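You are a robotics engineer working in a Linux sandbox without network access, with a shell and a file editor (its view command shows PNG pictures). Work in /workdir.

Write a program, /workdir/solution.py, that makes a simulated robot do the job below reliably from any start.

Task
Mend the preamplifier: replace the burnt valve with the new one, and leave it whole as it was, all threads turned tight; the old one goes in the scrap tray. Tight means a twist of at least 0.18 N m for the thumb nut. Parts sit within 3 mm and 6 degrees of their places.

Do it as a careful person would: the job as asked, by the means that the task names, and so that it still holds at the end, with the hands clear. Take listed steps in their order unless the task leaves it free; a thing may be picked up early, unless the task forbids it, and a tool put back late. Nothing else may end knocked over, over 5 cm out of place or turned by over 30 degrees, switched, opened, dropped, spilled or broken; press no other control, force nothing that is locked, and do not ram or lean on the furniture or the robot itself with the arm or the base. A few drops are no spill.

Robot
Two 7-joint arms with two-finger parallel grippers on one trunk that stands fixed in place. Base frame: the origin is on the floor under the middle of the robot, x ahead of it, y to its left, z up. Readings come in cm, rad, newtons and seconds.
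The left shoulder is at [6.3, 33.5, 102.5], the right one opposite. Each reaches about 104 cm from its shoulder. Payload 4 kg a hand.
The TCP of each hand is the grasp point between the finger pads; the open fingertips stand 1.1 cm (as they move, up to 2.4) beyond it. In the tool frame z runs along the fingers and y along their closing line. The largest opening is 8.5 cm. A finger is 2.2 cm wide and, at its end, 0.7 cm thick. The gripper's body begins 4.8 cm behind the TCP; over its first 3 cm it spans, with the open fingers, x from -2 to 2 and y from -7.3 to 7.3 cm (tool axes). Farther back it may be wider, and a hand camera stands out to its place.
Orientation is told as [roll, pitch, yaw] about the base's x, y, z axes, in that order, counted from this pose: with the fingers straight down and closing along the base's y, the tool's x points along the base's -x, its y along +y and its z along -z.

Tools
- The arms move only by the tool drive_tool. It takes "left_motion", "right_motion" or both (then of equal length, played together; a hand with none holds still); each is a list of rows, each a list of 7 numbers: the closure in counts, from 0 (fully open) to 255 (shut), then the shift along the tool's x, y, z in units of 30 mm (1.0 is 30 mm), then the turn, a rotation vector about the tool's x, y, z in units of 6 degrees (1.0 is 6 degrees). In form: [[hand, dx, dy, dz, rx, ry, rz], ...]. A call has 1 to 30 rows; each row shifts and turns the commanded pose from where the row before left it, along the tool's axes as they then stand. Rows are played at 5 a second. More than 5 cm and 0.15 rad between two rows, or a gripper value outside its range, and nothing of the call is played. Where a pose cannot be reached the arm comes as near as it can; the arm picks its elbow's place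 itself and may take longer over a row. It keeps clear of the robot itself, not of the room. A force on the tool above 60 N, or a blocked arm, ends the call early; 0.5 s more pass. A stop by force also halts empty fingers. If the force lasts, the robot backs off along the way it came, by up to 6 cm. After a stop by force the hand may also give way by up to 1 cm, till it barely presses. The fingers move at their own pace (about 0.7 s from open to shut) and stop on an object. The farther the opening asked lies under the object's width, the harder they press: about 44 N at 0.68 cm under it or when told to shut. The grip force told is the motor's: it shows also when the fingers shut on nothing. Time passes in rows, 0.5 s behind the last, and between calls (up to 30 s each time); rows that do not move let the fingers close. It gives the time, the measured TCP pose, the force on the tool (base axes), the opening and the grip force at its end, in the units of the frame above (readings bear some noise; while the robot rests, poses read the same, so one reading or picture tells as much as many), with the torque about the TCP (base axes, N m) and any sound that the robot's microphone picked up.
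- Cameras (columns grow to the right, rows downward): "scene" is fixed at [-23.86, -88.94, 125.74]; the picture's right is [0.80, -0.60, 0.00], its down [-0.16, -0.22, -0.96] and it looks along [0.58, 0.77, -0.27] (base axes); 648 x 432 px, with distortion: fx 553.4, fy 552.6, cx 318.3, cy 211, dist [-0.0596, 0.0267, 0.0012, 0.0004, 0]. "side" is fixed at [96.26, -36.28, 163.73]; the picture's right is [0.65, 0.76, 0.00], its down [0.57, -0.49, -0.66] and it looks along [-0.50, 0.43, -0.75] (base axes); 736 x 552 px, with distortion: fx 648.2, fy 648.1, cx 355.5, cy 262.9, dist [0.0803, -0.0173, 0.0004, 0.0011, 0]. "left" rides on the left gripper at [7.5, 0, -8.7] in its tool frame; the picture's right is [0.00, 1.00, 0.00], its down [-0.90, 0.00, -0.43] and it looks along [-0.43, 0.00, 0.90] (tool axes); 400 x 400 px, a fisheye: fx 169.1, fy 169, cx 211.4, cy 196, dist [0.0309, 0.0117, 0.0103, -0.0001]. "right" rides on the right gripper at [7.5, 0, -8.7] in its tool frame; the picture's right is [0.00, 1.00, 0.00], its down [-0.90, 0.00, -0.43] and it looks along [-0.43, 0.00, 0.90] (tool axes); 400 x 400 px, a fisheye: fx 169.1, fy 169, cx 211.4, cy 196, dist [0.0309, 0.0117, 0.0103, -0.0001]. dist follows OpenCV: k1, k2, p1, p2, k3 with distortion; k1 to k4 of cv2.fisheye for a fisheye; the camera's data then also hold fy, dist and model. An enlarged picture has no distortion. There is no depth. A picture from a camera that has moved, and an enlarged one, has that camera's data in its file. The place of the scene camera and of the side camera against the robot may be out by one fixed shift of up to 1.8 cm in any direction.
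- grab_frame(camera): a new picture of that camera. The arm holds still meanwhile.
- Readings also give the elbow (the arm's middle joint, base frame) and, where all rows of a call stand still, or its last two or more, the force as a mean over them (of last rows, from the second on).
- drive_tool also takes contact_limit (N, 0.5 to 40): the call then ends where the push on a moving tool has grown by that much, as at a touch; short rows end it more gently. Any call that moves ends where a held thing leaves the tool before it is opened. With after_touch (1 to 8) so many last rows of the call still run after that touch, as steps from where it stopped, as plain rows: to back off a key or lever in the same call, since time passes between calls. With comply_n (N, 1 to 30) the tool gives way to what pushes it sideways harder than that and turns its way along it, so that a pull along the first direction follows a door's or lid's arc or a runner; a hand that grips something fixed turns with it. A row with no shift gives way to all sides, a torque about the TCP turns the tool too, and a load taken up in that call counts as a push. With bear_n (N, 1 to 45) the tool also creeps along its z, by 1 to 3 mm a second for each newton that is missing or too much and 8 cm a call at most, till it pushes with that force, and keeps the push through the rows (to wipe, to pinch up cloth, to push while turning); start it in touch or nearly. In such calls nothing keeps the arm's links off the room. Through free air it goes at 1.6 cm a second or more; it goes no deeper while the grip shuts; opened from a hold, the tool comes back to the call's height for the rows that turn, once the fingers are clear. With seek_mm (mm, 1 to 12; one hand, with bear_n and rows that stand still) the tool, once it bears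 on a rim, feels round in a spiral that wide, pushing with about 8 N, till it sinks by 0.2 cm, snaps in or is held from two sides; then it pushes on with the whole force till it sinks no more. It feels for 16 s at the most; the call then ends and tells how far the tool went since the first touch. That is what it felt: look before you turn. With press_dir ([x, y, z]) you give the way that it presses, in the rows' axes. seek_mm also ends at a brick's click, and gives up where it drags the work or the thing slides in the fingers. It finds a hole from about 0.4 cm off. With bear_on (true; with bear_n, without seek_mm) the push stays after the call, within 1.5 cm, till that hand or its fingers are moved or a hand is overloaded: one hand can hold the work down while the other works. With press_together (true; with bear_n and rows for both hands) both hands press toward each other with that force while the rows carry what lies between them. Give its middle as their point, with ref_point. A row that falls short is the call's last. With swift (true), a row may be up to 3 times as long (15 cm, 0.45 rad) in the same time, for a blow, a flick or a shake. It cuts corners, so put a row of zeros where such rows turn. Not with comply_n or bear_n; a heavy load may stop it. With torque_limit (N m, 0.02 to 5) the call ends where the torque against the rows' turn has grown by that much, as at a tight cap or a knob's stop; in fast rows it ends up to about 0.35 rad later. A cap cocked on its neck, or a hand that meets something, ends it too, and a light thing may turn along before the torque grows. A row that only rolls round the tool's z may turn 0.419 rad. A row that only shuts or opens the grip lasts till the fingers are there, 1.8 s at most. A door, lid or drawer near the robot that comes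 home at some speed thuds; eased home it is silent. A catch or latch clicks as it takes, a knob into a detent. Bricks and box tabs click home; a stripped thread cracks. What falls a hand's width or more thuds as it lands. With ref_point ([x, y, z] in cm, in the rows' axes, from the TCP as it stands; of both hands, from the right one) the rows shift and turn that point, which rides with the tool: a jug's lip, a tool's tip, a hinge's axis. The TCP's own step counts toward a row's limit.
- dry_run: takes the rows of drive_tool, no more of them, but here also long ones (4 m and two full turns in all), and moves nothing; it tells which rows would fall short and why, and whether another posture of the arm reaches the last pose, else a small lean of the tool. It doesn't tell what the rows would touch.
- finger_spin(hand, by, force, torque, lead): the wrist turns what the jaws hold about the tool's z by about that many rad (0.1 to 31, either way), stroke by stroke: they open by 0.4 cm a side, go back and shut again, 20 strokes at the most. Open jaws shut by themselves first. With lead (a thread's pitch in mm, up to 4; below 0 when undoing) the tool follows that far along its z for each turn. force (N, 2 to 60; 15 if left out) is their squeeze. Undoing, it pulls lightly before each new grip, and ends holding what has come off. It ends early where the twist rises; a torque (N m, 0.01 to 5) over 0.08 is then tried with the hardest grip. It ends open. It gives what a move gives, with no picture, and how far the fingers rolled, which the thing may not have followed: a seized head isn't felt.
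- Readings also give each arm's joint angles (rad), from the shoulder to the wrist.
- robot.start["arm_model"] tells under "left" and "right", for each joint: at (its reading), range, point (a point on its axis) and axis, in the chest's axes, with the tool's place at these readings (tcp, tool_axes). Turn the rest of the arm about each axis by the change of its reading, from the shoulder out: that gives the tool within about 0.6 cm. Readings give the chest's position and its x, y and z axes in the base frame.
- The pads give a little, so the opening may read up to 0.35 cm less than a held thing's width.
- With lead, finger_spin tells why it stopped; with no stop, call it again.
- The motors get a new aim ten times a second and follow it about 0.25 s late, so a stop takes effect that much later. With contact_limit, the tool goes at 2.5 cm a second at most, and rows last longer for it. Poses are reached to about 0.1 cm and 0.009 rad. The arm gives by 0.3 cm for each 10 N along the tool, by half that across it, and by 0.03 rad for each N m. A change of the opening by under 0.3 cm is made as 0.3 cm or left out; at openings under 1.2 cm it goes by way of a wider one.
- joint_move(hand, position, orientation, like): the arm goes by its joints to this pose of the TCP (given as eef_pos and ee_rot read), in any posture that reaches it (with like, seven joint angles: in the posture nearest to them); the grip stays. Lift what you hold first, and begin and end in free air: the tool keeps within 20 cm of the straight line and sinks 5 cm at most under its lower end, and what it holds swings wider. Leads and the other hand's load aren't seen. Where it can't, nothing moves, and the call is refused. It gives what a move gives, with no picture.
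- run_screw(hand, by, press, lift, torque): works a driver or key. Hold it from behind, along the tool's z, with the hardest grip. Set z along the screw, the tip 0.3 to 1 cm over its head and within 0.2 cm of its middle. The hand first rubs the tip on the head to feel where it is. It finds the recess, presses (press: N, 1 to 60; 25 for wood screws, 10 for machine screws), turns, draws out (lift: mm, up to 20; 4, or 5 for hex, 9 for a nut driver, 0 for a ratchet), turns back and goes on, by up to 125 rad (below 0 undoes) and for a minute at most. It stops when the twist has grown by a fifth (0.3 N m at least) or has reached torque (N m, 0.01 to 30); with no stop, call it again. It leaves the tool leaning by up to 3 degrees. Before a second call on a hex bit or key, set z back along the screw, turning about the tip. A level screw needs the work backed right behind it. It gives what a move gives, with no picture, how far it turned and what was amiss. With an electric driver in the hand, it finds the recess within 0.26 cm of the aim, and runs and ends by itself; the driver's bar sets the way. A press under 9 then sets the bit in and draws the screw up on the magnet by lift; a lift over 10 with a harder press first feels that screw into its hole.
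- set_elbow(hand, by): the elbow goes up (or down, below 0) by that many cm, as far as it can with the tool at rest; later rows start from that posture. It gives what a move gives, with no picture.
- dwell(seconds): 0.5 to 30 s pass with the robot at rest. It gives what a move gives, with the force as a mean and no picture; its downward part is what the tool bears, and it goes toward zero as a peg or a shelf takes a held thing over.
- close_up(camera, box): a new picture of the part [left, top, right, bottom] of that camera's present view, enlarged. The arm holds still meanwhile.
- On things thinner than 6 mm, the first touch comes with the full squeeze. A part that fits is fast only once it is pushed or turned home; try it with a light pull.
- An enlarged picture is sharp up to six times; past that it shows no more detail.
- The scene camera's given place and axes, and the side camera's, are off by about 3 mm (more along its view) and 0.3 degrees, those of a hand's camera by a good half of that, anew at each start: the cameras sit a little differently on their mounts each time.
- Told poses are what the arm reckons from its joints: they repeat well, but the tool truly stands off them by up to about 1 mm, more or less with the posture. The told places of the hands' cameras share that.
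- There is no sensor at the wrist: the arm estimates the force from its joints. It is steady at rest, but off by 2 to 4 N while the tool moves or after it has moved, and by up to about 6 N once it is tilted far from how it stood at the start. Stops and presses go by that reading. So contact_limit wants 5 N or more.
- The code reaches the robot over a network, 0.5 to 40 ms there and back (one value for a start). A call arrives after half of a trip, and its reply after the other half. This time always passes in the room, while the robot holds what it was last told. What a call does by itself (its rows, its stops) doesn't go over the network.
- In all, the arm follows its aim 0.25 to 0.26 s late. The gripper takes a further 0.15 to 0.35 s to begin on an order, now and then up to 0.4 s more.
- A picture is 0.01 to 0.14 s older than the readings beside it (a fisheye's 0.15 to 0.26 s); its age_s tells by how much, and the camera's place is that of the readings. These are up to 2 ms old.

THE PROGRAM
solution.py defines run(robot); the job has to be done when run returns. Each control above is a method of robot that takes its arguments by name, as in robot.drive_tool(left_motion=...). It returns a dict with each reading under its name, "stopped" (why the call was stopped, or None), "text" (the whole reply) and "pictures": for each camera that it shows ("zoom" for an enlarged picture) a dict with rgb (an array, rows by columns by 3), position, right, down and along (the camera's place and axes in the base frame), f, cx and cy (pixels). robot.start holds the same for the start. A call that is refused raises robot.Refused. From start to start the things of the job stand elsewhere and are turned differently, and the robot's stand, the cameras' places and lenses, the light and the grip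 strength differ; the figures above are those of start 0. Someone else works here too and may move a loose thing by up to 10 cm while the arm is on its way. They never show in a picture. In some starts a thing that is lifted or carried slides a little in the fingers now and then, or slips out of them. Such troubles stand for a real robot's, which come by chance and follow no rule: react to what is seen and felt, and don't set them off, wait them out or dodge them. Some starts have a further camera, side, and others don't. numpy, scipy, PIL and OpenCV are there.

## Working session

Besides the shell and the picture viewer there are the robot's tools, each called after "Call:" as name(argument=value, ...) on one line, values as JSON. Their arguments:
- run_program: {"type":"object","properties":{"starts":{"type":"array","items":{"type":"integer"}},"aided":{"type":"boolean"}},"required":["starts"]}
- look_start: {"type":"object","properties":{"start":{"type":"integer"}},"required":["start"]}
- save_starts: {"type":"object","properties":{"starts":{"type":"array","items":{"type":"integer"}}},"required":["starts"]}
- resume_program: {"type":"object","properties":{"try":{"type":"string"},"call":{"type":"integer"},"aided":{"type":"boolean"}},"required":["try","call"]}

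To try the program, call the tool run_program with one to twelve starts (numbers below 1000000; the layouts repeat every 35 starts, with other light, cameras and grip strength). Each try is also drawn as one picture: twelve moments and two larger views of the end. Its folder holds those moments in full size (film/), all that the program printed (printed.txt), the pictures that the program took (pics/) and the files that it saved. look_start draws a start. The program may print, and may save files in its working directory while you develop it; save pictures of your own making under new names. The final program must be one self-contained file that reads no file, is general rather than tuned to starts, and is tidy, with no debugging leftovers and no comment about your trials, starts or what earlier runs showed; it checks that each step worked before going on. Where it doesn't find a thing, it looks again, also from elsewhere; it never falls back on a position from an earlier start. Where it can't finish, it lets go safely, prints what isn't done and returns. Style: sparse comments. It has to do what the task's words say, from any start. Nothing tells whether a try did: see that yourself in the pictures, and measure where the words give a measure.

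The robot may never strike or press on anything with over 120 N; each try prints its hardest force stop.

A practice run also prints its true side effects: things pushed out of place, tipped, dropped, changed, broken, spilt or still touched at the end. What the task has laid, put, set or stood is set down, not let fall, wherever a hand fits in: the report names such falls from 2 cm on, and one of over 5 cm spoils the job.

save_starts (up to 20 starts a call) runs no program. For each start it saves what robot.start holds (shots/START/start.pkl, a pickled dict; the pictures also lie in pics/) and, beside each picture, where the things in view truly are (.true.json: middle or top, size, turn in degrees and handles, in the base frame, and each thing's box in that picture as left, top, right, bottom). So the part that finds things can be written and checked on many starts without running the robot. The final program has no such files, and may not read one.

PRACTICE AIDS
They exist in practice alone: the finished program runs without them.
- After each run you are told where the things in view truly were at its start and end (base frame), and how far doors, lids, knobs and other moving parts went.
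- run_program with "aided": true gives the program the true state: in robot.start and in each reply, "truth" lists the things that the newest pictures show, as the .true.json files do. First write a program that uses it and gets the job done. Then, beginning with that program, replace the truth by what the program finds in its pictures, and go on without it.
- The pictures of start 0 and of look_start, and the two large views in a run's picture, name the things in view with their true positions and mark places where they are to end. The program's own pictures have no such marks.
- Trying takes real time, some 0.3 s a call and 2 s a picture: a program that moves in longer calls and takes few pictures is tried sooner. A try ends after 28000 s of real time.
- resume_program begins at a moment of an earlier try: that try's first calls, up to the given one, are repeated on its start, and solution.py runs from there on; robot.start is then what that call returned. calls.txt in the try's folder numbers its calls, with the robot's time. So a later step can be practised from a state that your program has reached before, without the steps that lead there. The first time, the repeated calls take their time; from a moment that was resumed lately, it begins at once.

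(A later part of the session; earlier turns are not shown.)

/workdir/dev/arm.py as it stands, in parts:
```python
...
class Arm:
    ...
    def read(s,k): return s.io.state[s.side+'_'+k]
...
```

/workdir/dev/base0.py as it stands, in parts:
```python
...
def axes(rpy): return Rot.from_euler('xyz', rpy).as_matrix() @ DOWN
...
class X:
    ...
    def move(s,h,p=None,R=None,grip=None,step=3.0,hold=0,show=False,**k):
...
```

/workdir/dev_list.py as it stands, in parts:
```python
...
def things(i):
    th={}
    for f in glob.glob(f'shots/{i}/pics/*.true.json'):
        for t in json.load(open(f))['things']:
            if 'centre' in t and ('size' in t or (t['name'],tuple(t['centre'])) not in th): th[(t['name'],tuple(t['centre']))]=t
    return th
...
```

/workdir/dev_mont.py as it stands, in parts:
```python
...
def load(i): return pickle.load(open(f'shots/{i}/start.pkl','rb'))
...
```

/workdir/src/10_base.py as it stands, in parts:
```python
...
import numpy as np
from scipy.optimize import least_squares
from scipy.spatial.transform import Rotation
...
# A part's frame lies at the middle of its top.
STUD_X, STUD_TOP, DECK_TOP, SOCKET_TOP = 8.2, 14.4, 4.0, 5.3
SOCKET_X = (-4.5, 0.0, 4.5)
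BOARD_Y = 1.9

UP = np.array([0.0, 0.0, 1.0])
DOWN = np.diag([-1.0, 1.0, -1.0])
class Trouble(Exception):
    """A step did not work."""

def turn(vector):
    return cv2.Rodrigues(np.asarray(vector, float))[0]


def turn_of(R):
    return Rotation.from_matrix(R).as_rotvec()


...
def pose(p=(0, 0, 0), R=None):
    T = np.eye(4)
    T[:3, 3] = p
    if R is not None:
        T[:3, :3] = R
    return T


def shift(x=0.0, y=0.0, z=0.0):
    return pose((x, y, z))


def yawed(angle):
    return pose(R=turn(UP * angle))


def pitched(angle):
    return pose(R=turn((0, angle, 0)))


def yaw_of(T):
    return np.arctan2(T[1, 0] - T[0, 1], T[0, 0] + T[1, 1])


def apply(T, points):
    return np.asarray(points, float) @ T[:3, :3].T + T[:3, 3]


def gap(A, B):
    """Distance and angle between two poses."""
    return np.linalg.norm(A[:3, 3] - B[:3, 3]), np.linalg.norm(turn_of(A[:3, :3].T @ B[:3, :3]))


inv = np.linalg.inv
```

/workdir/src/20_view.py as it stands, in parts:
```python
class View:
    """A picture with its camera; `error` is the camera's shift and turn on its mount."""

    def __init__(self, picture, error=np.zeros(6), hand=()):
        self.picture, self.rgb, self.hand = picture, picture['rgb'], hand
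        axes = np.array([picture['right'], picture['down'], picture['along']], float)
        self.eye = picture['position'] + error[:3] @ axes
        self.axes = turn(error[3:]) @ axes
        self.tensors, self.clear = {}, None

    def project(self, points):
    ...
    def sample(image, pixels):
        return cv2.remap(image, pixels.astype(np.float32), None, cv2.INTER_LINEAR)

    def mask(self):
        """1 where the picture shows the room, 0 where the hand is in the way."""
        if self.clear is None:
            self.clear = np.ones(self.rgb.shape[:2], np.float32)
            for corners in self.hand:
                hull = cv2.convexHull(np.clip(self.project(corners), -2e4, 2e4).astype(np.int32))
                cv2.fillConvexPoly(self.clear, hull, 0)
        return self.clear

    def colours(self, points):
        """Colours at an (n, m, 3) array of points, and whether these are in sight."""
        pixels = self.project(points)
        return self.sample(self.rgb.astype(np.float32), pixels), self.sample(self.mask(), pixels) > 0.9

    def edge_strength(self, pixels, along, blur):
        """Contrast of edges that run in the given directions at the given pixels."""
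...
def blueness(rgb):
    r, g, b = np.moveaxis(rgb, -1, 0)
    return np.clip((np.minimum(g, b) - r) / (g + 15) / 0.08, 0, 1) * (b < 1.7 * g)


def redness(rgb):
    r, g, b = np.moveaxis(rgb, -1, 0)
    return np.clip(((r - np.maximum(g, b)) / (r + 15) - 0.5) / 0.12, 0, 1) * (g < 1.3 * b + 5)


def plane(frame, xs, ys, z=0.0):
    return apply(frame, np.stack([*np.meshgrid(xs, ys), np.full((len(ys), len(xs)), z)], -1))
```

View /workdir/v/m.png

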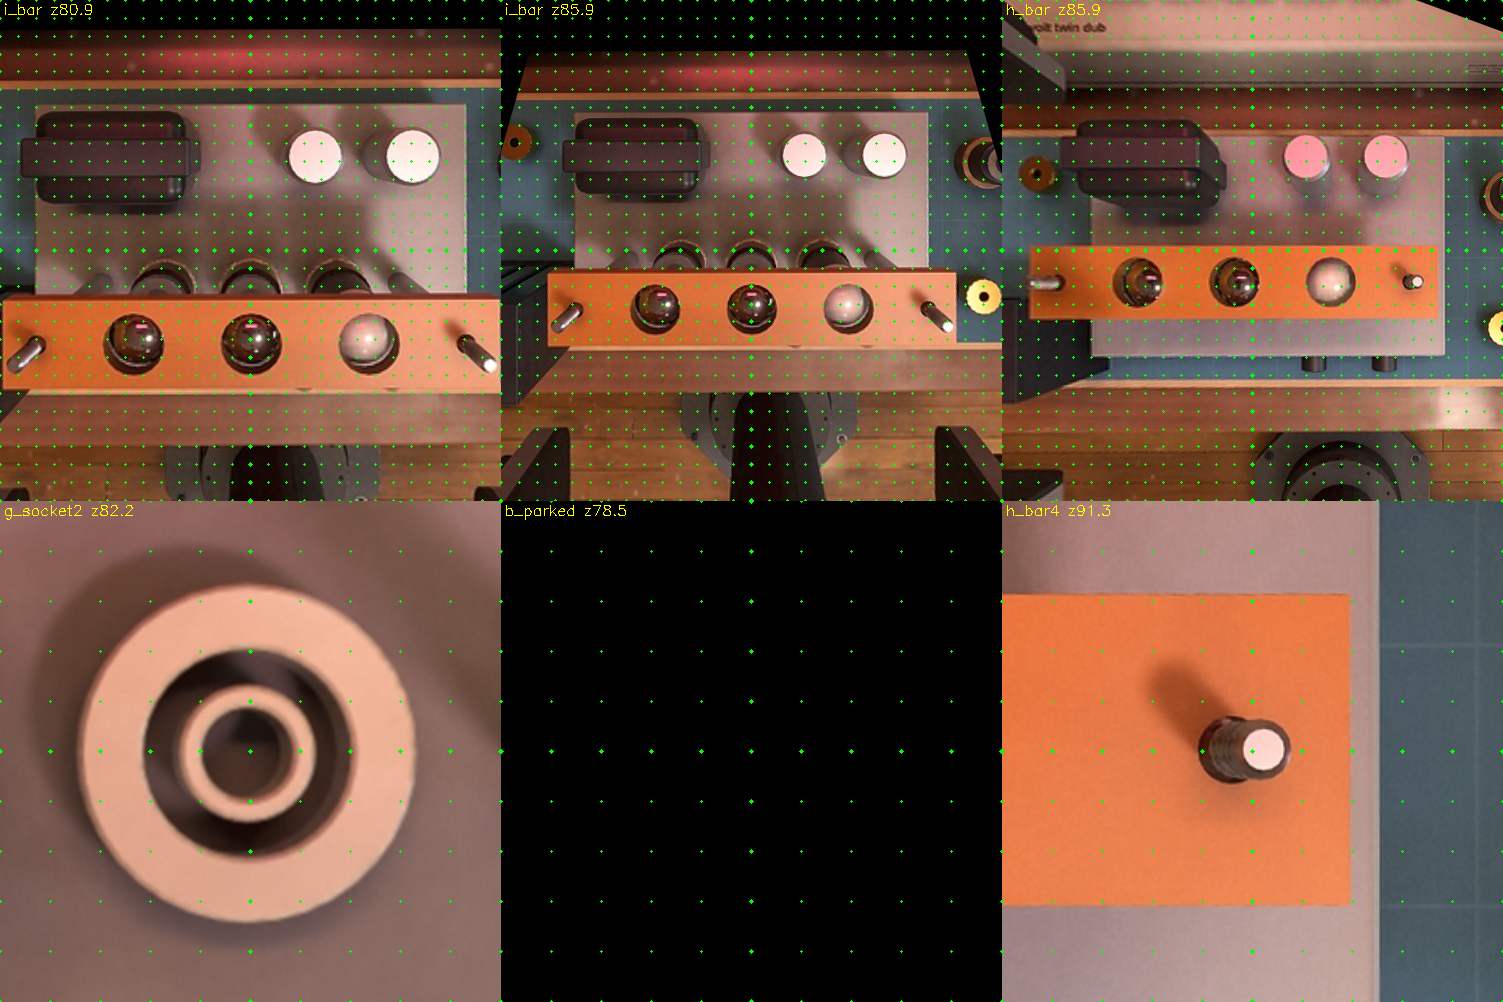

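```bash
cd /workdir; cat > src/30_shapes.py <<'E'


# An outline is an array of edge points, each with the edge's direction, as seen from `eye` in the thing's frame.
def ring(radius, z=0.0, x=0.0, y=0.0, facing=None):
    angles = np.linspace(0, 2 * np.pi, int(14 + 22 * radius), endpoint=False)
    out = np.column_stack([np.cos(angles), np.sin(angles), 0 * angles])
    edges = np.stack([(x, y, z) + radius * out, np.cross(UP, out)], 1)
    return edges if facing is None else edges[((facing - edges[:, 0]) * out).sum(1) > 0]


def line(a, b, spacing=0.5):
    a, b = np.array(a, float), np.array(b, float)
    length = np.linalg.norm(b - a)
    points = np.linspace(a, b, int(length / spacing) + 3)[1:-1]
    return np.stack([points, np.broadcast_to((b - a) / length, points.shape)], 1)


def rectangle(width, depth, z=0.0, y=0.0, spacing=0.5, corner=0.0):
    w, d, c = width / 2, depth / 2, corner
    return np.vstack([line((c - w, y + s * d, z), (w - c, y + s * d, z), spacing) for s in (-1, 1)]
                     + [line((s * w, y + c - d, z), (s * w, y + d - c, z), spacing / 2) for s in (-1, 1)])


def flanks(eye, radius, low, high):
    """The two sides of an upright cylinder."""
    distance = np.hypot(*eye[:2])
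    if distance < 1.5 * radius:
        return np.zeros((0, 2, 3))
    angles = np.arctan2(eye[1], eye[0]) + np.array([-1, 1]) * np.arccos(radius / distance)
    feet = radius * np.column_stack([np.cos(angles), np.sin(angles)])
    return np.vstack([line((*foot, low), (*foot, high), 0.2) for foot in feet])


def dome(eye, radius):
    """The skyline of a half ball whose top is the origin."""
    sight = eye + radius * UP
    distance = np.linalg.norm(sight)
    R = Rotation.align_vectors([sight], [UP])[0].as_matrix()
    edges = ring(radius * np.sqrt(1 - (radius / distance) ** 2), radius ** 2 / distance) @ R.T
    edges[:, 0] -= radius * UP
    return edges[edges[:, 0, 2] > -radius]


def nut_outline(eye):
    return np.vstack([ring(1.26), ring(0.36), ring(1.28, -1.55, facing=eye)[::2]])


def cage_outline(eye):
    return np.vstack([rectangle(21, 5.6), ring(0.4, x=-STUD_X), ring(0.4, x=STUD_X)])


def bar_outline(eye):
    return np.vstack([rectangle(19, 3.4)] + [ring(1.0, x=x)[::2] for x in SOCKET_X])


def valve_outline(eye):
    return np.vstack([dome(eye, 1.4), ring(1.4, -2.0, facing=eye), flanks(eye, 1.4, -5.0, -1.4),
                      ring(1.55, -5.0, facing=eye), ring(1.55, -6.5, facing=eye), flanks(eye, 1.55, -6.5, -5.0)])


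def socket_outline(eye):
    return np.vstack([ring(radius) for radius in (1.68, 1.04, 0.68, 0.46)])


def stud_outline(eye):
    return np.vstack([ring(0.2), ring(0.3, -0.1)])


def tray_outline(eye):
    return np.vstack([rectangle(11.5, 8.5, corner=0.7), rectangle(10.9, 7.9, corner=0.7)])


def chassis_outline(eye):
    return np.vstack([rectangle(24, 15, DECK_TOP, 2.5, 0.8, 0.3)]
                     + [ring(1.2, 9.0, x, 7.2)[::2] for x in (3.0, 7.5)])


def moved(outline, T):
    """The outline of a thing that stands at T."""
    def placed(eye):
        edges = outline(apply(inv(T), eye)) @ T[:3, :3].T
        edges[:, 0] += T[:3, 3]
        return edges
    return placed


def joined(*outlines):
    return lambda eye: np.vstack([outline(eye) for outline in outlines])
E
cat > src/35_fit.py <<'E'


def nudged(T, x):
    return T @ pose(x[:3], turn(x[3:]))


def trace(view, outline, T):
    """Pixels of an outline, its normals there, and how they move along these as the pose changes."""
    points, tangents = outline(apply(inv(T), view.eye)).transpose(1, 0, 2)
    steps = [tangents, *np.eye(3), *(np.cross(axis, points) for axis in np.eye(3))]
    pixels = view.project(apply(T, points))
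    motion = (view.project(apply(T, np.array([points + 1e-3 * step for step in steps]))) - pixels) / 1e-3
    normals = motion[0, :, ::-1] * (1, -1) / (np.linalg.norm(motion[0], axis=1, keepdims=True) + 1e-9)
    return pixels, normals, (motion[1:] * normals).sum(2).T


def nearest_edges(view, pixels, normals, reach):
    """Offset and strength of the best edge across each outline point."""
    offsets = np.linspace(-reach, reach, 25)
    along = np.repeat(normals[:, None, ::-1] * (1, -1), len(offsets), 1)
    strength = view.edge_strength(pixels[:, None] + offsets[:, None] * normals[:, None], along, 1 + reach // 8)
    before, here, after = strength[:, :-2], strength[:, 1:-1], strength[:, 2:]
    merit = np.log1p(here / 0.03) * (here > before) * (here >= after) * np.exp(-(offsets[1:-1] / reach) ** 2)
    at = np.arange(len(pixels)), merit.argmax(1)
    between = (after - before)[at] / (2 * (2 * here - before - after)[at] + 1e-9)
    return offsets[at[1] + 1] + np.clip(between, -1, 1) * reach / 12, here[at] * (merit[at] > 0)


def refine(views, outline, T, slack, reach=6.0, x=np.zeros(6)):
    """Pull an outline onto the pictures' edges; `slack` is how well T is known, in its own axes.

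    Gives the pose and the share of the outline that lies on edges."""
    share = 0.0
    for reach in (reach, 0.7 * reach, 4.0, 3.0, 3.0, 3.0):
        found = []
        for view in views:
            pixels, normals, motion = trace(view, outline, nudged(T, x))
            seen = view.sample(view.mask(), pixels[None])[0] > 0.9
            found.append(np.column_stack([*nearest_edges(view, pixels, normals, reach), motion])[seen])
        found = np.vstack(found)
        if len(found) < 0.25 * len(pixels):
            return T, 0.0
        miss, firm, motion = found[:, 0], np.clip(found[:, 1] / 0.05 - 0.2, 0, 1), found[:, 2:]
        step, prior = np.zeros(6), np.diag(1 / np.maximum(slack, 1e-6) ** 2)
        for _ in range(4):
            weight = firm * 60 / len(found) / (1 + ((miss - motion @ step) / (0.3 * reach)) ** 2)
            step = np.linalg.solve(motion.T * weight @ motion + prior, motion.T * weight @ miss - prior @ x)
        x = x + step
        share = np.sum(firm / (1 + ((miss - motion @ step) / 2) ** 4)) / max(len(found), 0.6 * len(pixels))
    return nudged(T, x), share


def search(view, outline, T, span, count):
    """The best matches on a grid of poses within `span` of T, and the grid's step in pixels."""
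    extent = np.multiply(span, np.sqrt((trace(view, outline, T)[2] ** 2).mean(0)))
    step = 3.0
    while np.prod(2 * np.round(extent / step) + 1) > 40000:
        step *= 1.15
    sizes = 2 * np.round(extent / step).astype(int) + 1
    ticks = [np.linspace(-s, s, n) if n > 1 else [0.0] for s, n in zip(span, sizes)]
    shifts, turns = (np.array(list(itertools.product(*part))) for part in (ticks[:3], ticks[3:]))
    scores = np.zeros((len(shifts), len(turns)))
    for k, vector in enumerate(turns):
        edges = moved(outline, pose(R=turn(vector)))(apply(inv(T), view.eye))
        points, tangents = edges[np.linspace(0, len(edges) - 1, 70).astype(int)].transpose(1, 0, 2)
        for part in np.array_split(np.arange(len(shifts)), len(shifts) // 5000 + 1):
            pixels, ahead = (view.project(apply(T, p + shifts[part, None])) for p in (points, points + 0.01 * tangents))
            strength = view.edge_strength(pixels, ahead - pixels, round(0.5 * step, 1))
            scores[part, k] = np.log1p(np.minimum(strength, 0.4) / 0.03).mean(1)
    peaks = scores * (scores == maximum_filter(scores.reshape(sizes), 3).reshape(scores.shape))
    best = zip(*np.unravel_index(np.argsort(-peaks, axis=None)[:count], peaks.shape))
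    return [np.r_[shifts[i], turns[k]] for i, k in best if peaks[i, k] > 0], step


def matches(views, outline, T, span, slack=None, count=4):
    """Fitted poses within `span` of T with their shares, the best first."""
    slack = np.array(span if slack is None else slack, float)
    starts, step = search(views[0], outline, T, span, count)
    fits = [refine(views, outline, T, slack, max(5.0, 1.5 * step), x) for x in [np.zeros(6), *starts]]
    return sorted(fits, key=lambda fit: -fit[1])
E
sed -i 's/^from scipy.optimize import least_squares/from scipy.ndimage import maximum_filter\nfrom scipy.optimize import least_squares/' src/10_base.py
cat > dev/lib.py <<'E'
import pickle,sys,glob,time
for _f in sorted(glob.glob('/workdir/src/*.py')): exec(compile(open(_f).read(),_f,'exec'))
def overlay(view,outline,T,label='',size=500):
    s=size/view.rgb.shape[1]
    im=cv2.resize(view.rgb[...,::-1],None,fx=s,fy=s,interpolation=cv2.INTER_CUBIC)
    m=cv2.resize(view.mask(),im.shape[1::-1])
    im[(m>.2)&(m<.8)]=(255,0,255)
    if outline is not None:
        for p in (trace(view,outline,T)[0]+.5)*s-.5:
            if np.abs(p).max()<5000: cv2.circle(im,(int(p[0]*16),int(p[1]*16)),16,(0,255,0),-1,cv2.LINE_AA,4)
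    cv2.putText(im,label,(3,14),0,.5,(0,255,255),1)
    out=np.zeros((size,size,3),np.uint8); out[:im.shape[0]]=im[:size]
    return out
def sheet(ims,cols=3,name='v/m.png'):
    ims=list(ims)
    while len(ims)%cols: ims.append(ims[0]*0)
    cv2.imwrite(name,np.vstack([np.hstack(ims[i:i+cols]) for i in range(0,len(ims),cols)]))
def show(T): return '%s yaw %.2f tilt %.2f,%.2f'%(np.round(T[:3,3],3),np.degrees(yaw_of(T)),*np.degrees(T[:2,2]))
E
cat > dev/t4.py <<'E'
exec(open('dev/lib.py').read())
def P(x,y,z): return shift(x,y,z)@yawed(-np.pi/2)
R9,R10,R12='runs/009_start0/','runs/010_start0/','runs/012_start0/'
F=(.6,.6,.4,0,0,.03); O=(.6,.6,.4,0,0,0)
cases=[(R9+'e_cage',cage_outline,P(54.9,4.6,89.85),F),(R9+'e_cage',chassis_outline,P(54.9,4.6,76.9),F),(R9+'h_bar',bar_outline,P(54.9,4.6,89.4),F),
(R9+'i_bar',chassis_outline,P(54.9,4.6,76.9),F),(R10+'c_valves2',valve_outline,P(54.9,.1,88.9),O),(R12+'c_new',valve_outline,P(61.3,-12.9,84.8),O),
(R12+'d_new',valve_outline,P(61.3,-12.9,84.8),O),(R10+'g_socket2',socket_outline,P(54.9,.1,82.2),O),('runs/005_start0/nut2',nut_outline,P(54.9,12.8,91.4),O)]
ims=[]
for f,o,T,sp in cases:
    v=View(pickle.load(open(f+'.pkl','rb'))); t=time.time()
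    m=matches([v],o,T,sp)
    print(f,show(m[0][0]),[round(s,2) for _,s in m],round(time.time()-t,2))
    ims.append(overlay(v,o,m[0][0],f.split('/')[-1]))
sheet(ims)
E
python dev/t4.py
```

```text
runs/009_start0/e_cage [54.94   4.614 90.13 ] yaw -89.98 tilt 0.00,-0.00 [np.float64(0.93), np.float64(0.93)] 0.04
runs/009_start0/e_cage [54.826  4.54  76.87 ] yaw -89.72 tilt -0.00,0.00 [np.float64(0.72), np.float64(0.72)] 0.03
runs/009_start0/h_bar [55.025  4.642 89.833] yaw -89.97 tilt 0.00,0.00 [np.float64(0.92), np.float64(0.92)] 0.04
runs/009_start0/i_bar [54.986  4.594 77.122] yaw -89.90 tilt -0.00,0.00 [np.float64(0.69), np.float64(0.69)] 0.03
runs/010_start0/c_valves2 [54.862  0.243 88.939] yaw -90.00 tilt -0.00,-0.00 [np.float64(0.82), np.float64(0.69), np.float64(0.62), np.float64(0.13)] 0.05
runs/012_start0/c_new [ 61.232 -12.795  84.781] yaw -90.00 tilt -0.00,-0.00 [np.float64(0.76), np.float64(0.64), np.float64(0.64), np.float64(0.5), np.float64(0.44)] 0.06
runs/012_start0/d_new [ 61.229 -12.798  84.8  ] yaw -90.00 tilt -0.00,-0.00 [np.float64(0.69), np.float64(0.68), np.float64(0.67), np.float64(0.64), np.float64(0.61)] 0.06
runs/010_start0/g_socket2 [54.878  0.135 82.265] yaw -90.00 tilt 0.00,0.00 [np.float64(0.98), np.float64(0.98), np.float64(0.34), np.float64(0.21), np.float64(0.2)] 0.05
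runs/005_start0/nut2 [54.9 12.8 91.4] yaw -90.00 tilt 0.00,0.00 [0.0] 0.13
```

View /workdir/v/m.png

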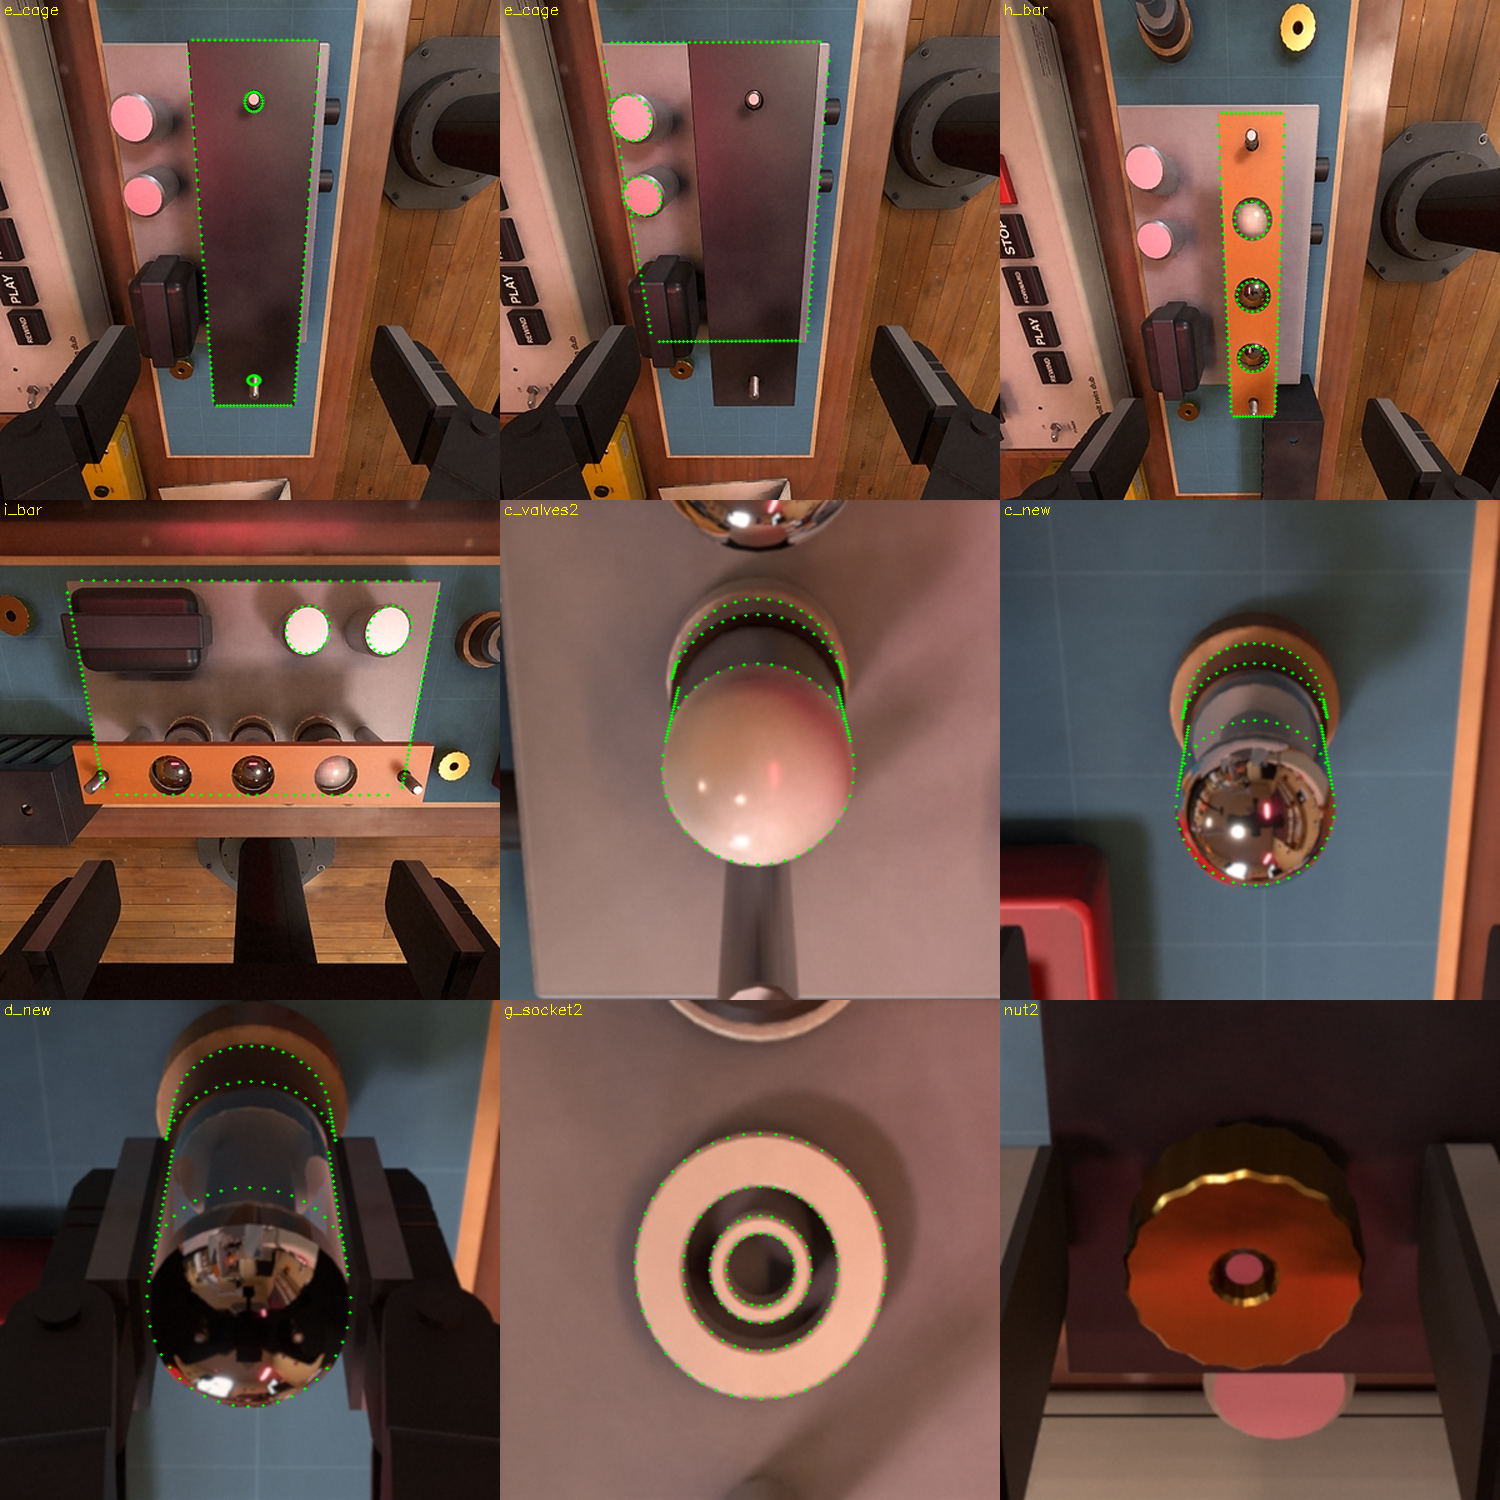

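```bash
cd /workdir; python - <<'E'
import re
s=open('src/10_base.py').read()
s=s.replace('''STUD_X, STUD_TOP, DECK_TOP, SOCKET_TOP = 8.2, 14.4, 4.0, 5.3
SOCKET_X = (-4.5, 0.0, 4.5)
BOARD_Y = 1.9
''','''STUD_X, SOCKET_X, BOARD_Y = 8.2, (-4.5, 0.0, 4.5), 1.9
DECK_TOP, SOCKET_TOP, VALVE_TOP, BAR_TOP, CAGE_TOP, STUD_TOP, NUT_TOP = 4.0, 5.3, 12.0, 12.5, 12.95, 14.4, 14.55
UPPER_ARM, FOREARM, HAND_LENGTH, FULL_OPENING = 42.1, 31.45, 30.95, 8.53
''')
s=s.replace('''def turn(vector):''','''class Dropped(Trouble):
    """A held part left the fingers."""


def turn(vector):''')
s=s.replace('''inv = np.linalg.inv
''','''def lifted(T, height):
    return shift(z=height) @ T


def level(T):
    return pose(T[:3, 3]) @ yawed(yaw_of(T))


def tilt_of(T):
    return np.arccos(np.clip(T[2, 2], -1, 1))


def hand(heading, lean=0.0):
    """A downward tool with its camera toward `heading` and its wrist leaning the other way."""
    return yawed(heading) @ pose(R=np.diag([1.0, -1.0, -1.0])) @ pitched(lean)


def block(xs, ys, zs):
    return np.array(list(itertools.product(xs, ys, zs)), float)


inv = np.linalg.inv
''')
open('src/10_base.py','w').write(s)
s=open('src/30_shapes.py').read()
s=s.replace('''    return np.vstack([ring(0.2), ring(0.3, -0.1)])''','''    return np.vstack([ring(0.2), ring(0.3, -0.1, facing=-eye), flanks(eye, 0.3, -1.3, -0.1)])''')
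s=s.replace('''def chassis_outline(eye):
    return np.vstack([rectangle(24, 15, DECK_TOP, 2.5, 0.8, 0.3)]
                     + [ring(1.2, 9.0, x, 7.2)[::2] for x in (3.0, 7.5)])
''','''def chassis_outline(eye):
    return np.vstack([rectangle(24, 15, DECK_TOP, 2.5, 0.8, 0.3)] + [ring(1.2, 9.0, x, 7.2)[::2] for x in (3.0, 7.5)])


def board_outline(eye):
    return rectangle(66.6, 18.6, y=BOARD_Y, spacing=1.5)
''')
s+='''

def behind(outline, boxes):
    """What is left of an outline behind boxes, each given by its lowest and highest corner."""
    def visible(eye):
        edges = outline(eye)
        for corners in boxes:
            crossings = (np.array(corners)[:, None] - eye) / (edges[:, 0] - eye + 1e-9)
            enter, leave = crossings.min(0).max(1), crossings.max(0).min(1)
            edges = edges[enter > np.minimum(leave, 0.97)]
        return edges
    return visible
'''
open('src/30_shapes.py','w').write(s)
E
cat > src/40_arm.py <<'E'


def finger_length(width):
    return np.sqrt(5.7 ** 2 - (width / 2 - 0.63) ** 2) - 3.33


def hand_blocks(width):
    """Corners of the pads, the links and the palm in the tool's frame."""
    inner, tip = width / 2, finger_length(width)
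    pad = block((-1.15, 1.15), (inner, inner + 0.8), (tip - 3.8, tip))
    link = np.vstack([block((-1.4, 1.4), (inner + 0.6, inner + 1.6), [tip - 2.0]),
                      block((-2.0, 2.0), (min(inner, 1.3), inner + 3.3), [-4.8])])[[0, 4, 1, 5, 2, 6, 3, 7]]
    return [pad, link, pad * (1, -1, 1), link * (1, -1, 1), block((-3.8, 3.8), (-7.3, 7.3), (-12, -7.5))]


def hand_points(width):
    """Points all over the hand, with its camera and its rear box."""
    blocks = hand_blocks(width)[:4] + [block((-8.3, 9.8), (-2.6, 2.6), (-12, -6.8)), block((-4, 4), (-5, 5), (-12, -7))]
    mixes = [np.column_stack([1 - t, t]) for t in (np.linspace(0, 1, n) for n in (9, 4, 3))]
    return np.vstack([np.einsum('ia,jb,kc,abcd->ijkd', *mixes, b.reshape(2, 2, 2, 3)).reshape(-1, 3) for b in blocks])


class Arm:
    def __init__(self, robot, readings, side):
        self.robot, self.readings, self.side = robot, readings, side
        chest = pose(readings['chest position'], np.transpose(readings['chest axes']))
        self.shoulder = apply(chest, np.array(readings['arm_model'][side]['point'][1]))
        self.closure, self.load, self.calibrated, self.error = 0, None, False, np.zeros(6)
        self.lens = readings['pictures'][side]
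        self.mount = inv(self.pose) @ pose(self.lens['position'], np.transpose([self.lens[k] for k in CAMERA_AXES]))

    def read(self, name):
        return np.array(self.readings[f'{self.side}_{name}'])

    @property
    def pose(self):
        return pose(self.read('eef_pos'), Rotation.from_euler('xyz', self.read('ee_rot')).as_matrix() @ DOWN)

    @property
    def width(self):
        return float(self.read('gripper_width'))

    def call(self, control, **arguments):
        try:
            reply = getattr(self.robot, control)(**arguments)
        except self.robot.Refused as refusal:
            raise Trouble(f'{control} was refused: {refusal}') from None
        self.readings.update(reply)
        return reply

    def posture(self, T):
        """The wrist's distance from the shoulder and the joint angles, with the elbow straight up."""
        way = apply(T, (0, 0, -HAND_LENGTH)) - self.shoulder
        reach, azimuth = np.linalg.norm(way), np.arctan2(way[1], way[0])
        cosine = (UPPER_ARM ** 2 + reach ** 2 - FOREARM ** 2) / (2 * UPPER_ARM * reach)
        slant = np.arccos(way[2] / reach) - np.arccos(np.clip(cosine, -1, 1))
        upper = np.array([np.sin(slant) * np.cos(azimuth), np.sin(slant) * np.sin(azimuth), np.cos(slant)])
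        fore = way - UPPER_ARM * upper
        fore /= np.linalg.norm(fore)
        x, y, z = fore @ T[:3, :3]
        return reach, np.array([-azimuth, slant, 0, np.arccos(np.clip(upper @ fore, -1, 1)), 0, np.arccos(z),
                                np.arctan2(-y, x)])

    def strain(self, T):
        reach, q = self.posture(T)
        if reach > 73.0 or abs(q[6]) > 2.7 or q[5] > 1.95 or q[3] > 2.45:
            return np.inf
        return 0.15 * max(reach - 68, 0) ** 2 + max(abs(q[6]) - 1.6, 0) + 10 * max(0.3 - q[1], 0)

    def rows(self, T, step):
        """Rows of a straight move that rolls the last joint the way it can go."""
        here = self.pose
        D = here[:3, :3].T @ T[:3, :3]
        roll = yaw_of(D)
        if abs(roll) > 0.3:
            roll += 2 * np.pi * round((self.posture(T)[1][6] - self.read('joint angles')[6] - roll) / (2 * np.pi))
        swing, way = turn_of(D @ turn(-UP * roll)), (T - here)[:3, 3]
        n = int(max(1, np.ceil(np.linalg.norm(way) / step), np.ceil((abs(roll) + np.linalg.norm(swing)) / 0.14)))
        axes = [here[:3, :3] @ turn(swing * i / n) @ turn(UP * roll * i / n) for i in range(n + 1)]
        return [[*(way @ a / n / 3), *np.degrees(turn_of(a.T @ b)) / 6] for a, b in zip(axes, axes[1:])]

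    def drive(self, rows, **options):
        rows = [[self.closure, *map(float, row)] for row in rows]
        for first in range(0, len(rows), 30):
            reply = self.call('drive_tool', **{f'{self.side}_motion': rows[first:first + 30]}, **options)
            if self.load and self.width < 0.6 * self.load.size[1]:
                raise Dropped(f'the {self.load.name} left the fingers')
            if reply['stopped']:
                break
        return reply

    def at(self, T, distance=0.4, angle=0.04):
        return all(np.less(gap(self.pose, T), (distance, angle)))

    def go(self, T, step=None):
        for _ in range(2):
            if not self.at(T, 0.03, 0.003):
                stopped = self.drive(self.rows(T, step or (2.0 if self.load else 3.5)))['stopped']
                if stopped:
                    raise Trouble(stopped)
            if self.at(T):
                return
        raise Trouble(f'the {self.side} hand falls short')

    def settle(self, T):
        """Work the play out of the last millimetre."""
        for _ in range(4):
            if self.at(T, 0.04, 0.004):
                break
            self.drive([0.6 * np.array(row) for row in self.rows(T, 1.0)])

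    def feel(self, T, step=0.2, limit=6.0):
        """Move toward T; tells whether a touch ended the move."""
        return bool(self.drive(self.rows(T, step), contact_limit=limit)['stopped'])

    def ease(self, T):
        """Go to T where something might be in the way."""
        for _ in range(3):
            before = self.pose
            if not self.feel(T, 0.5, 8.0) or self.at(T, 0.15):
                return self.go(T)
            if self.at(before):
                break
        raise Trouble(f'something is in the way of the {self.side} hand')

    def swing(self, T):
        """Go to T by the joints, into the plain posture."""
        self.call('joint_move', hand=self.side, position=T[:3, 3].tolist(), like=self.posture(T)[1].tolist(),
                  orientation=Rotation.from_matrix(T[:3, :3] @ DOWN).as_euler('xyz').tolist())

    def jaws(self, width):
        self.closure = int(np.clip(255 * (1 - width / FULL_OPENING), 0, 255))
        self.drive([[0] * 6])

    def view(self, picture):
        blocks = hand_blocks(self.width)
        return View(picture, self.error, [apply(self.pose, corners) for corners in blocks])

    def look(self):
        return self.view(self.call('grab_frame', camera=self.side)['pictures'][self.side])

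    def close_up(self, outline, T, margin=1.0):
        """An enlarged picture of an outline at T, with a margin in cm."""
        camera = self.pose @ self.mount
        whole = View({**self.lens, 'position': camera[:3, 3], **dict(zip(CAMERA_AXES, camera[:3, :3].T))})
        points = apply(T, outline(apply(inv(T), whole.eye))[:, 0])
        pixels = whole.project(points[:, None] + apply(pose(R=T[:3, :3]), margin * block((-1, 1), (-1, 1), [0])))
        size = self.lens['rgb'].shape[0]
        low, high = np.clip([pixels.min((0, 1)), pixels.max((0, 1))], 0, size)
        half = np.clip((high - low).max() / 2, size / 12, 0.38 * size)
        middle = np.clip((low + high) / 2, half, size - half)
        box = np.round([*(middle - half), *(middle + half)]).astype(int).tolist()
        return self.view(self.call('close_up', camera=self.side, box=box)['pictures']['zoom'])
E
sed -i "s/^UP = np.array/CAMERA_AXES = ('right', 'down', 'along')\nUP = np.array/" src/10_base.py
sed -i "s/axes = np.array(\[picture\['right'\], picture\['down'\], picture\['along'\]\], float)/axes = np.array([picture[k] for k in CAMERA_AXES], float)/; s/self.picture, self.rgb, self.hand = picture, picture\['rgb'\], hand/self.picture, self.rgb, self.cover = picture, picture['rgb'], list(cover)/; s/error=np.zeros(6), hand=()/error=np.zeros(6), cover=()/; s/for corners in self.hand:/for corners in self.cover:/" src/20_view.py
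cat > src/45_board.py <<'E'


def board_guesses(views):
    """Poses of the amplifier's frame at which the pictures show a blue mat with a gap in its middle."""
    xs, ys = np.arange(-20.0, 120), np.arange(-110.0, 110)
    grid = plane(np.eye(4), np.arange(-45.0, 46), np.arange(-45.0, 46))
    guesses = []
    for height in range(68, 88, 3):
        blue, red, seen = np.zeros((3, len(ys), len(xs)), np.float32)
        for view in views:
            rgb, visible = view.colours(plane(np.eye(4), xs, ys, height))
            visible &= rgb.max(-1) > 12
            blue, red, seen = blue + blueness(rgb) * visible, red + redness(rgb) * visible, seen + visible
        blue, red = blue / (seen + 0.3), red / (seen + 0.3)
        for yaw in np.radians(np.arange(-180, 180, 4)):
            u, v, _ = np.moveaxis(apply(inv(shift(y=BOARD_Y)) @ yawed(-yaw), grid), -1, 0)
            inside = np.minimum(33 - abs(u), 9 - abs(v))
            mat = 1.0 * ((inside > 0) & (abs(u) > 13)) - 0.8 * ((inside < -1) & (inside > -5)) - 0.5 * (
                (abs(u) < 10) & (abs(v) < 6))
            tray = 1.0 * ((inside > 0) & (u > 18))
            score = sum(cv2.filter2D(image, -1, kernel, borderType=cv2.BORDER_CONSTANT)
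                        for image, kernel in ((blue, mat), (red, tray)))
            score *= np.add.outer(ys * np.cos(yaw), -xs * np.sin(yaw)) > 0
            row, column = np.unravel_index(score.argmax(), score.shape)
            guesses.append((score.max(), shift(xs[column], ys[row], height) @ yawed(yaw)))
    return [T for _, T in sorted(guesses, key=lambda guess: -guess[0])[:3]]
E
cat > dev/t5.py <<'E'
exec(open('dev/lib.py').read())
sys.path.insert(0,'.'); from dev_list import things
ims=[]
closed=joined(board_outline,behind(chassis_outline,[((-10.5,-2.8,4),(10.5,2.8,13))]),moved(cage_outline,shift(z=CAGE_TOP)),moved(tray_outline,shift(27.2,-1.6,3)))
closed=joined(behind(board_outline,[((-10.5,-2.8,4),(10.5,2.8,13)),((-12,-5,0),(12,10,4))]),behind(chassis_outline,[((-10.5,-2.8,4),(10.5,2.8,13))]),moved(cage_outline,shift(z=CAGE_TOP)))
for i in [int(a) for a in sys.argv[1:]]:
    s=pickle.load(open(f'shots/{i}/start.pkl','rb')); ch=[t for k,t in things(i).items() if k[0]=='preamplifier chassis'][0]
    A=shift(*ch['centre'][:2],76.9)@yawed(np.radians(ch['yaw']))@shift(y=-1.9)
    arms=[Arm(None,s,k) for k in('left','right')]
    views=[a.view(s['pictures'][a.side]) for a in arms]+[View(s['pictures'][c]) for c in('scene','side') if c in s['pictures']]
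    t=time.time(); g=board_guesses(views)
    hv=sorted(views[:2],key=lambda v:np.linalg.norm(v.eye-g[0][:3,3]))
    fits=[m for T in g[:1] for m in matches(hv,closed,T,(2,2,2,0,0,.06))]; T,sh=max(fits,key=lambda f:f[1])
    print(i,len(views),show(inv(A)@g[0]),'|',show(inv(A)@T),round(sh,2),round(time.time()-t,1))
    ims.append(overlay(hv[0],closed,T,str(i)))
sheet(ims[:6])
E
python dev/t5.py 0 3 5 13 22 32 1 2 4 6 7 8 9 10 11 12 14 15 16 17 18 19 20 21 23 24 25 26 27 28 29 30 31 33 34 35 49 53 88 1003 2013 500018 | sed 's/ tilt -\?0.00,-\?0.00//g'
```

```text
0 4 [-1.4  0.1  0.1] yaw -2.00 | [ 0.004 -0.274  0.134] yaw -1.57 0.8 2.3
3 4 [ 0.354 -0.575  0.1  ] yaw -1.00 | [ 0.198 -0.293  0.027] yaw -0.78 0.77 2.4
5 4 [-0.012 -1.302  0.1  ] yaw -0.00 | [ 0.362 -1.295  0.811] yaw 0.35 0.75 2.3
13 4 [ 0.739 -0.305  0.1  ] yaw 0.00 | [ 0.13  -0.37  -0.429] yaw -0.35 0.84 2.3
22 4 [-0.465  0.883  0.1  ] yaw 0.00 | [ 0.192 -0.016  0.084] yaw -0.32 0.81 2.2
32 4 [-1.  -0.3  0.1] yaw -2.00 | [ 0.042 -0.159  0.352] yaw -0.65 0.84 2.2
1 4 [ 0.642 -0.489  0.1  ] yaw -1.00 | [ 0.212  0.174 -0.323] yaw -0.62 0.82 2.3
2 4 [-0.034 -0.002  0.1  ] yaw 0.00 | [ 0.083 -0.053  0.266] yaw -0.48 0.83 2.3
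4 4 [-0.33  -0.113  0.1  ] yaw 0.00 | [ 0.209 -0.119  0.006] yaw -0.03 0.81 2.3
6 4 [0.149 0.504 0.1  ] yaw 0.00 | [ 0.245  0.183 -0.543] yaw 0.53 0.81 2.2
7 4 [0.175 1.193 0.1  ] yaw -0.00 | [ 0.067 -0.203  0.068] yaw 0.74 0.79 2.2
8 4 [ 0.245 -0.696  0.1  ] yaw -1.00 | [ 0.098  0.06  -0.109] yaw -0.65 0.82 2.3
9 4 [ 0.33  -0.113  0.1  ] yaw -0.00 | [ 0.34  -0.107 -0.189] yaw -0.34 0.83 2.3
10 4 [-0.47  -0.085  0.1  ] yaw -0.00 | [-0.02  -0.299 -0.022] yaw -0.28 0.81 2.3
11 4 [-0.863 -0.749  0.1  ] yaw 1.00 | [ 0.479  0.162 -0.277] yaw -0.34 0.82 2.4
12 4 [ 0.74  -0.387  0.1  ] yaw -1.00 | [-0.439 -1.127  0.441] yaw 0.41 0.72 2.4
14 4 [ 0.346 -1.207  0.1  ] yaw 1.00 | [-0.028 -1.318  0.745] yaw 0.52 0.75 2.3
15 4 [-0.595  0.213  0.1  ] yaw 2.00 | [ 0.029 -0.128 -0.109] yaw 0.66 0.78 2.4
16 4 [-0.33 -0.8   0.1 ] yaw -1.00 | [-0.07  -0.351 -0.271] yaw -0.53 0.8 2.4
17 4 [ 0.301 -0.991  0.1  ] yaw 0.00 | [ 0.376 -1.216  0.606] yaw -0.39 0.76 2.4
18 4 [-0.879  0.684  0.1  ] yaw -1.00 | [ 0.82  -1.95   1.407] yaw 0.04 0.86 2.3
19 4 [-1.219 -0.444  0.1  ] yaw 0.00 | [ 0.194 -0.22  -0.026] yaw -0.02 0.8 2.4
20 4 [ 0.177 -0.295  0.1  ] yaw 0.00 | [ 0.081 -0.315  0.155] yaw -0.07 0.79 2.4
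21 4 [-0.466 -0.037  0.1  ] yaw -2.00 | [ 0.423 -0.215  0.094] yaw -1.65 0.8 2.4
23 4 [-0.058 -1.399  0.1  ] yaw 1.00 | [ 0.155 -0.233 -0.297] yaw 0.12 0.78 2.1
24 4 [ 0.714 -0.266  0.1  ] yaw 1.00 | [ 0.383 -0.731  0.299] yaw 0.81 0.74 2.0
25 4 [ 1.593 -0.037  0.1  ] yaw 0.00 | [-0.019 -0.446 -0.175] yaw 0.09 0.82 2.0
26 4 [ 0.2 -1.4  0.1] yaw -2.00 | [ 0.123 -0.447 -0.044] yaw -0.98 0.84 2.1
27 4 [ 0.99  -1.211  0.1  ] yaw 1.00 | [ 0.033 -0.301 -0.194] yaw -0.14 0.84 2.1
28 4 [ 0.656 -0.612  0.1  ] yaw 1.00 | [ 0.349  0.163 -0.475] yaw 0.36 0.78 2.3
29 4 [ 1.023 -0.337  0.1  ] yaw -0.00 | [ 0.472 -0.328  0.279] yaw -0.33 0.8 2.4
30 4 [0.268 0.612 0.1  ] yaw 1.00 | [ 0.008 -0.42   0.303] yaw 1.38 0.8 2.4
31 4 [0.53  0.209 0.1  ] yaw -1.00 | [ 0.161  0.068 -0.026] yaw -0.30 0.79 2.4
33 4 [-0.021  0.7    0.1  ] yaw 1.00 | [-0.234  0.186  0.084] yaw 0.03 0.78 2.4
34 4 [ 0.164 -0.712  0.1  ] yaw -1.00 | [ 0.244 -0.306 -0.235] yaw -1.01 0.78 2.4
35 4 [0.6 0.1 0.1] yaw 2.00 | [ 0.177  0.368 -0.164] yaw -0.24 0.77 2.5
49 4 [ 0.346 -1.207  0.1  ] yaw 1.00 | [ 0.402 -1.708  1.059] yaw 0.67 0.78 2.6
53 4 [0.121 0.702 0.1  ] yaw -1.00 | [ 0.651 -1.717  1.432] yaw 0.13 0.83 2.5
88 4 [-0.861 -0.315  0.1  ] yaw -1.00 | [ 0.235 -0.564  0.381] yaw -1.10 0.86 2.5
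1003 4 [ 0.96  -0.417  0.1  ] yaw 1.00 | [ 0.116 -0.481  0.18 ] yaw 1.48 0.81 2.4
2013 4 [ 0.138 -0.298  0.1  ] yaw -1.00 | [ 0.491 -0.363  0.429] yaw -1.33 0.79 2.5
500018 4 [-0.772  0.286  0.1  ] yaw -1.00 | [ 0.183 -0.622  0.44 ] yaw -1.74 0.81 2.4
```

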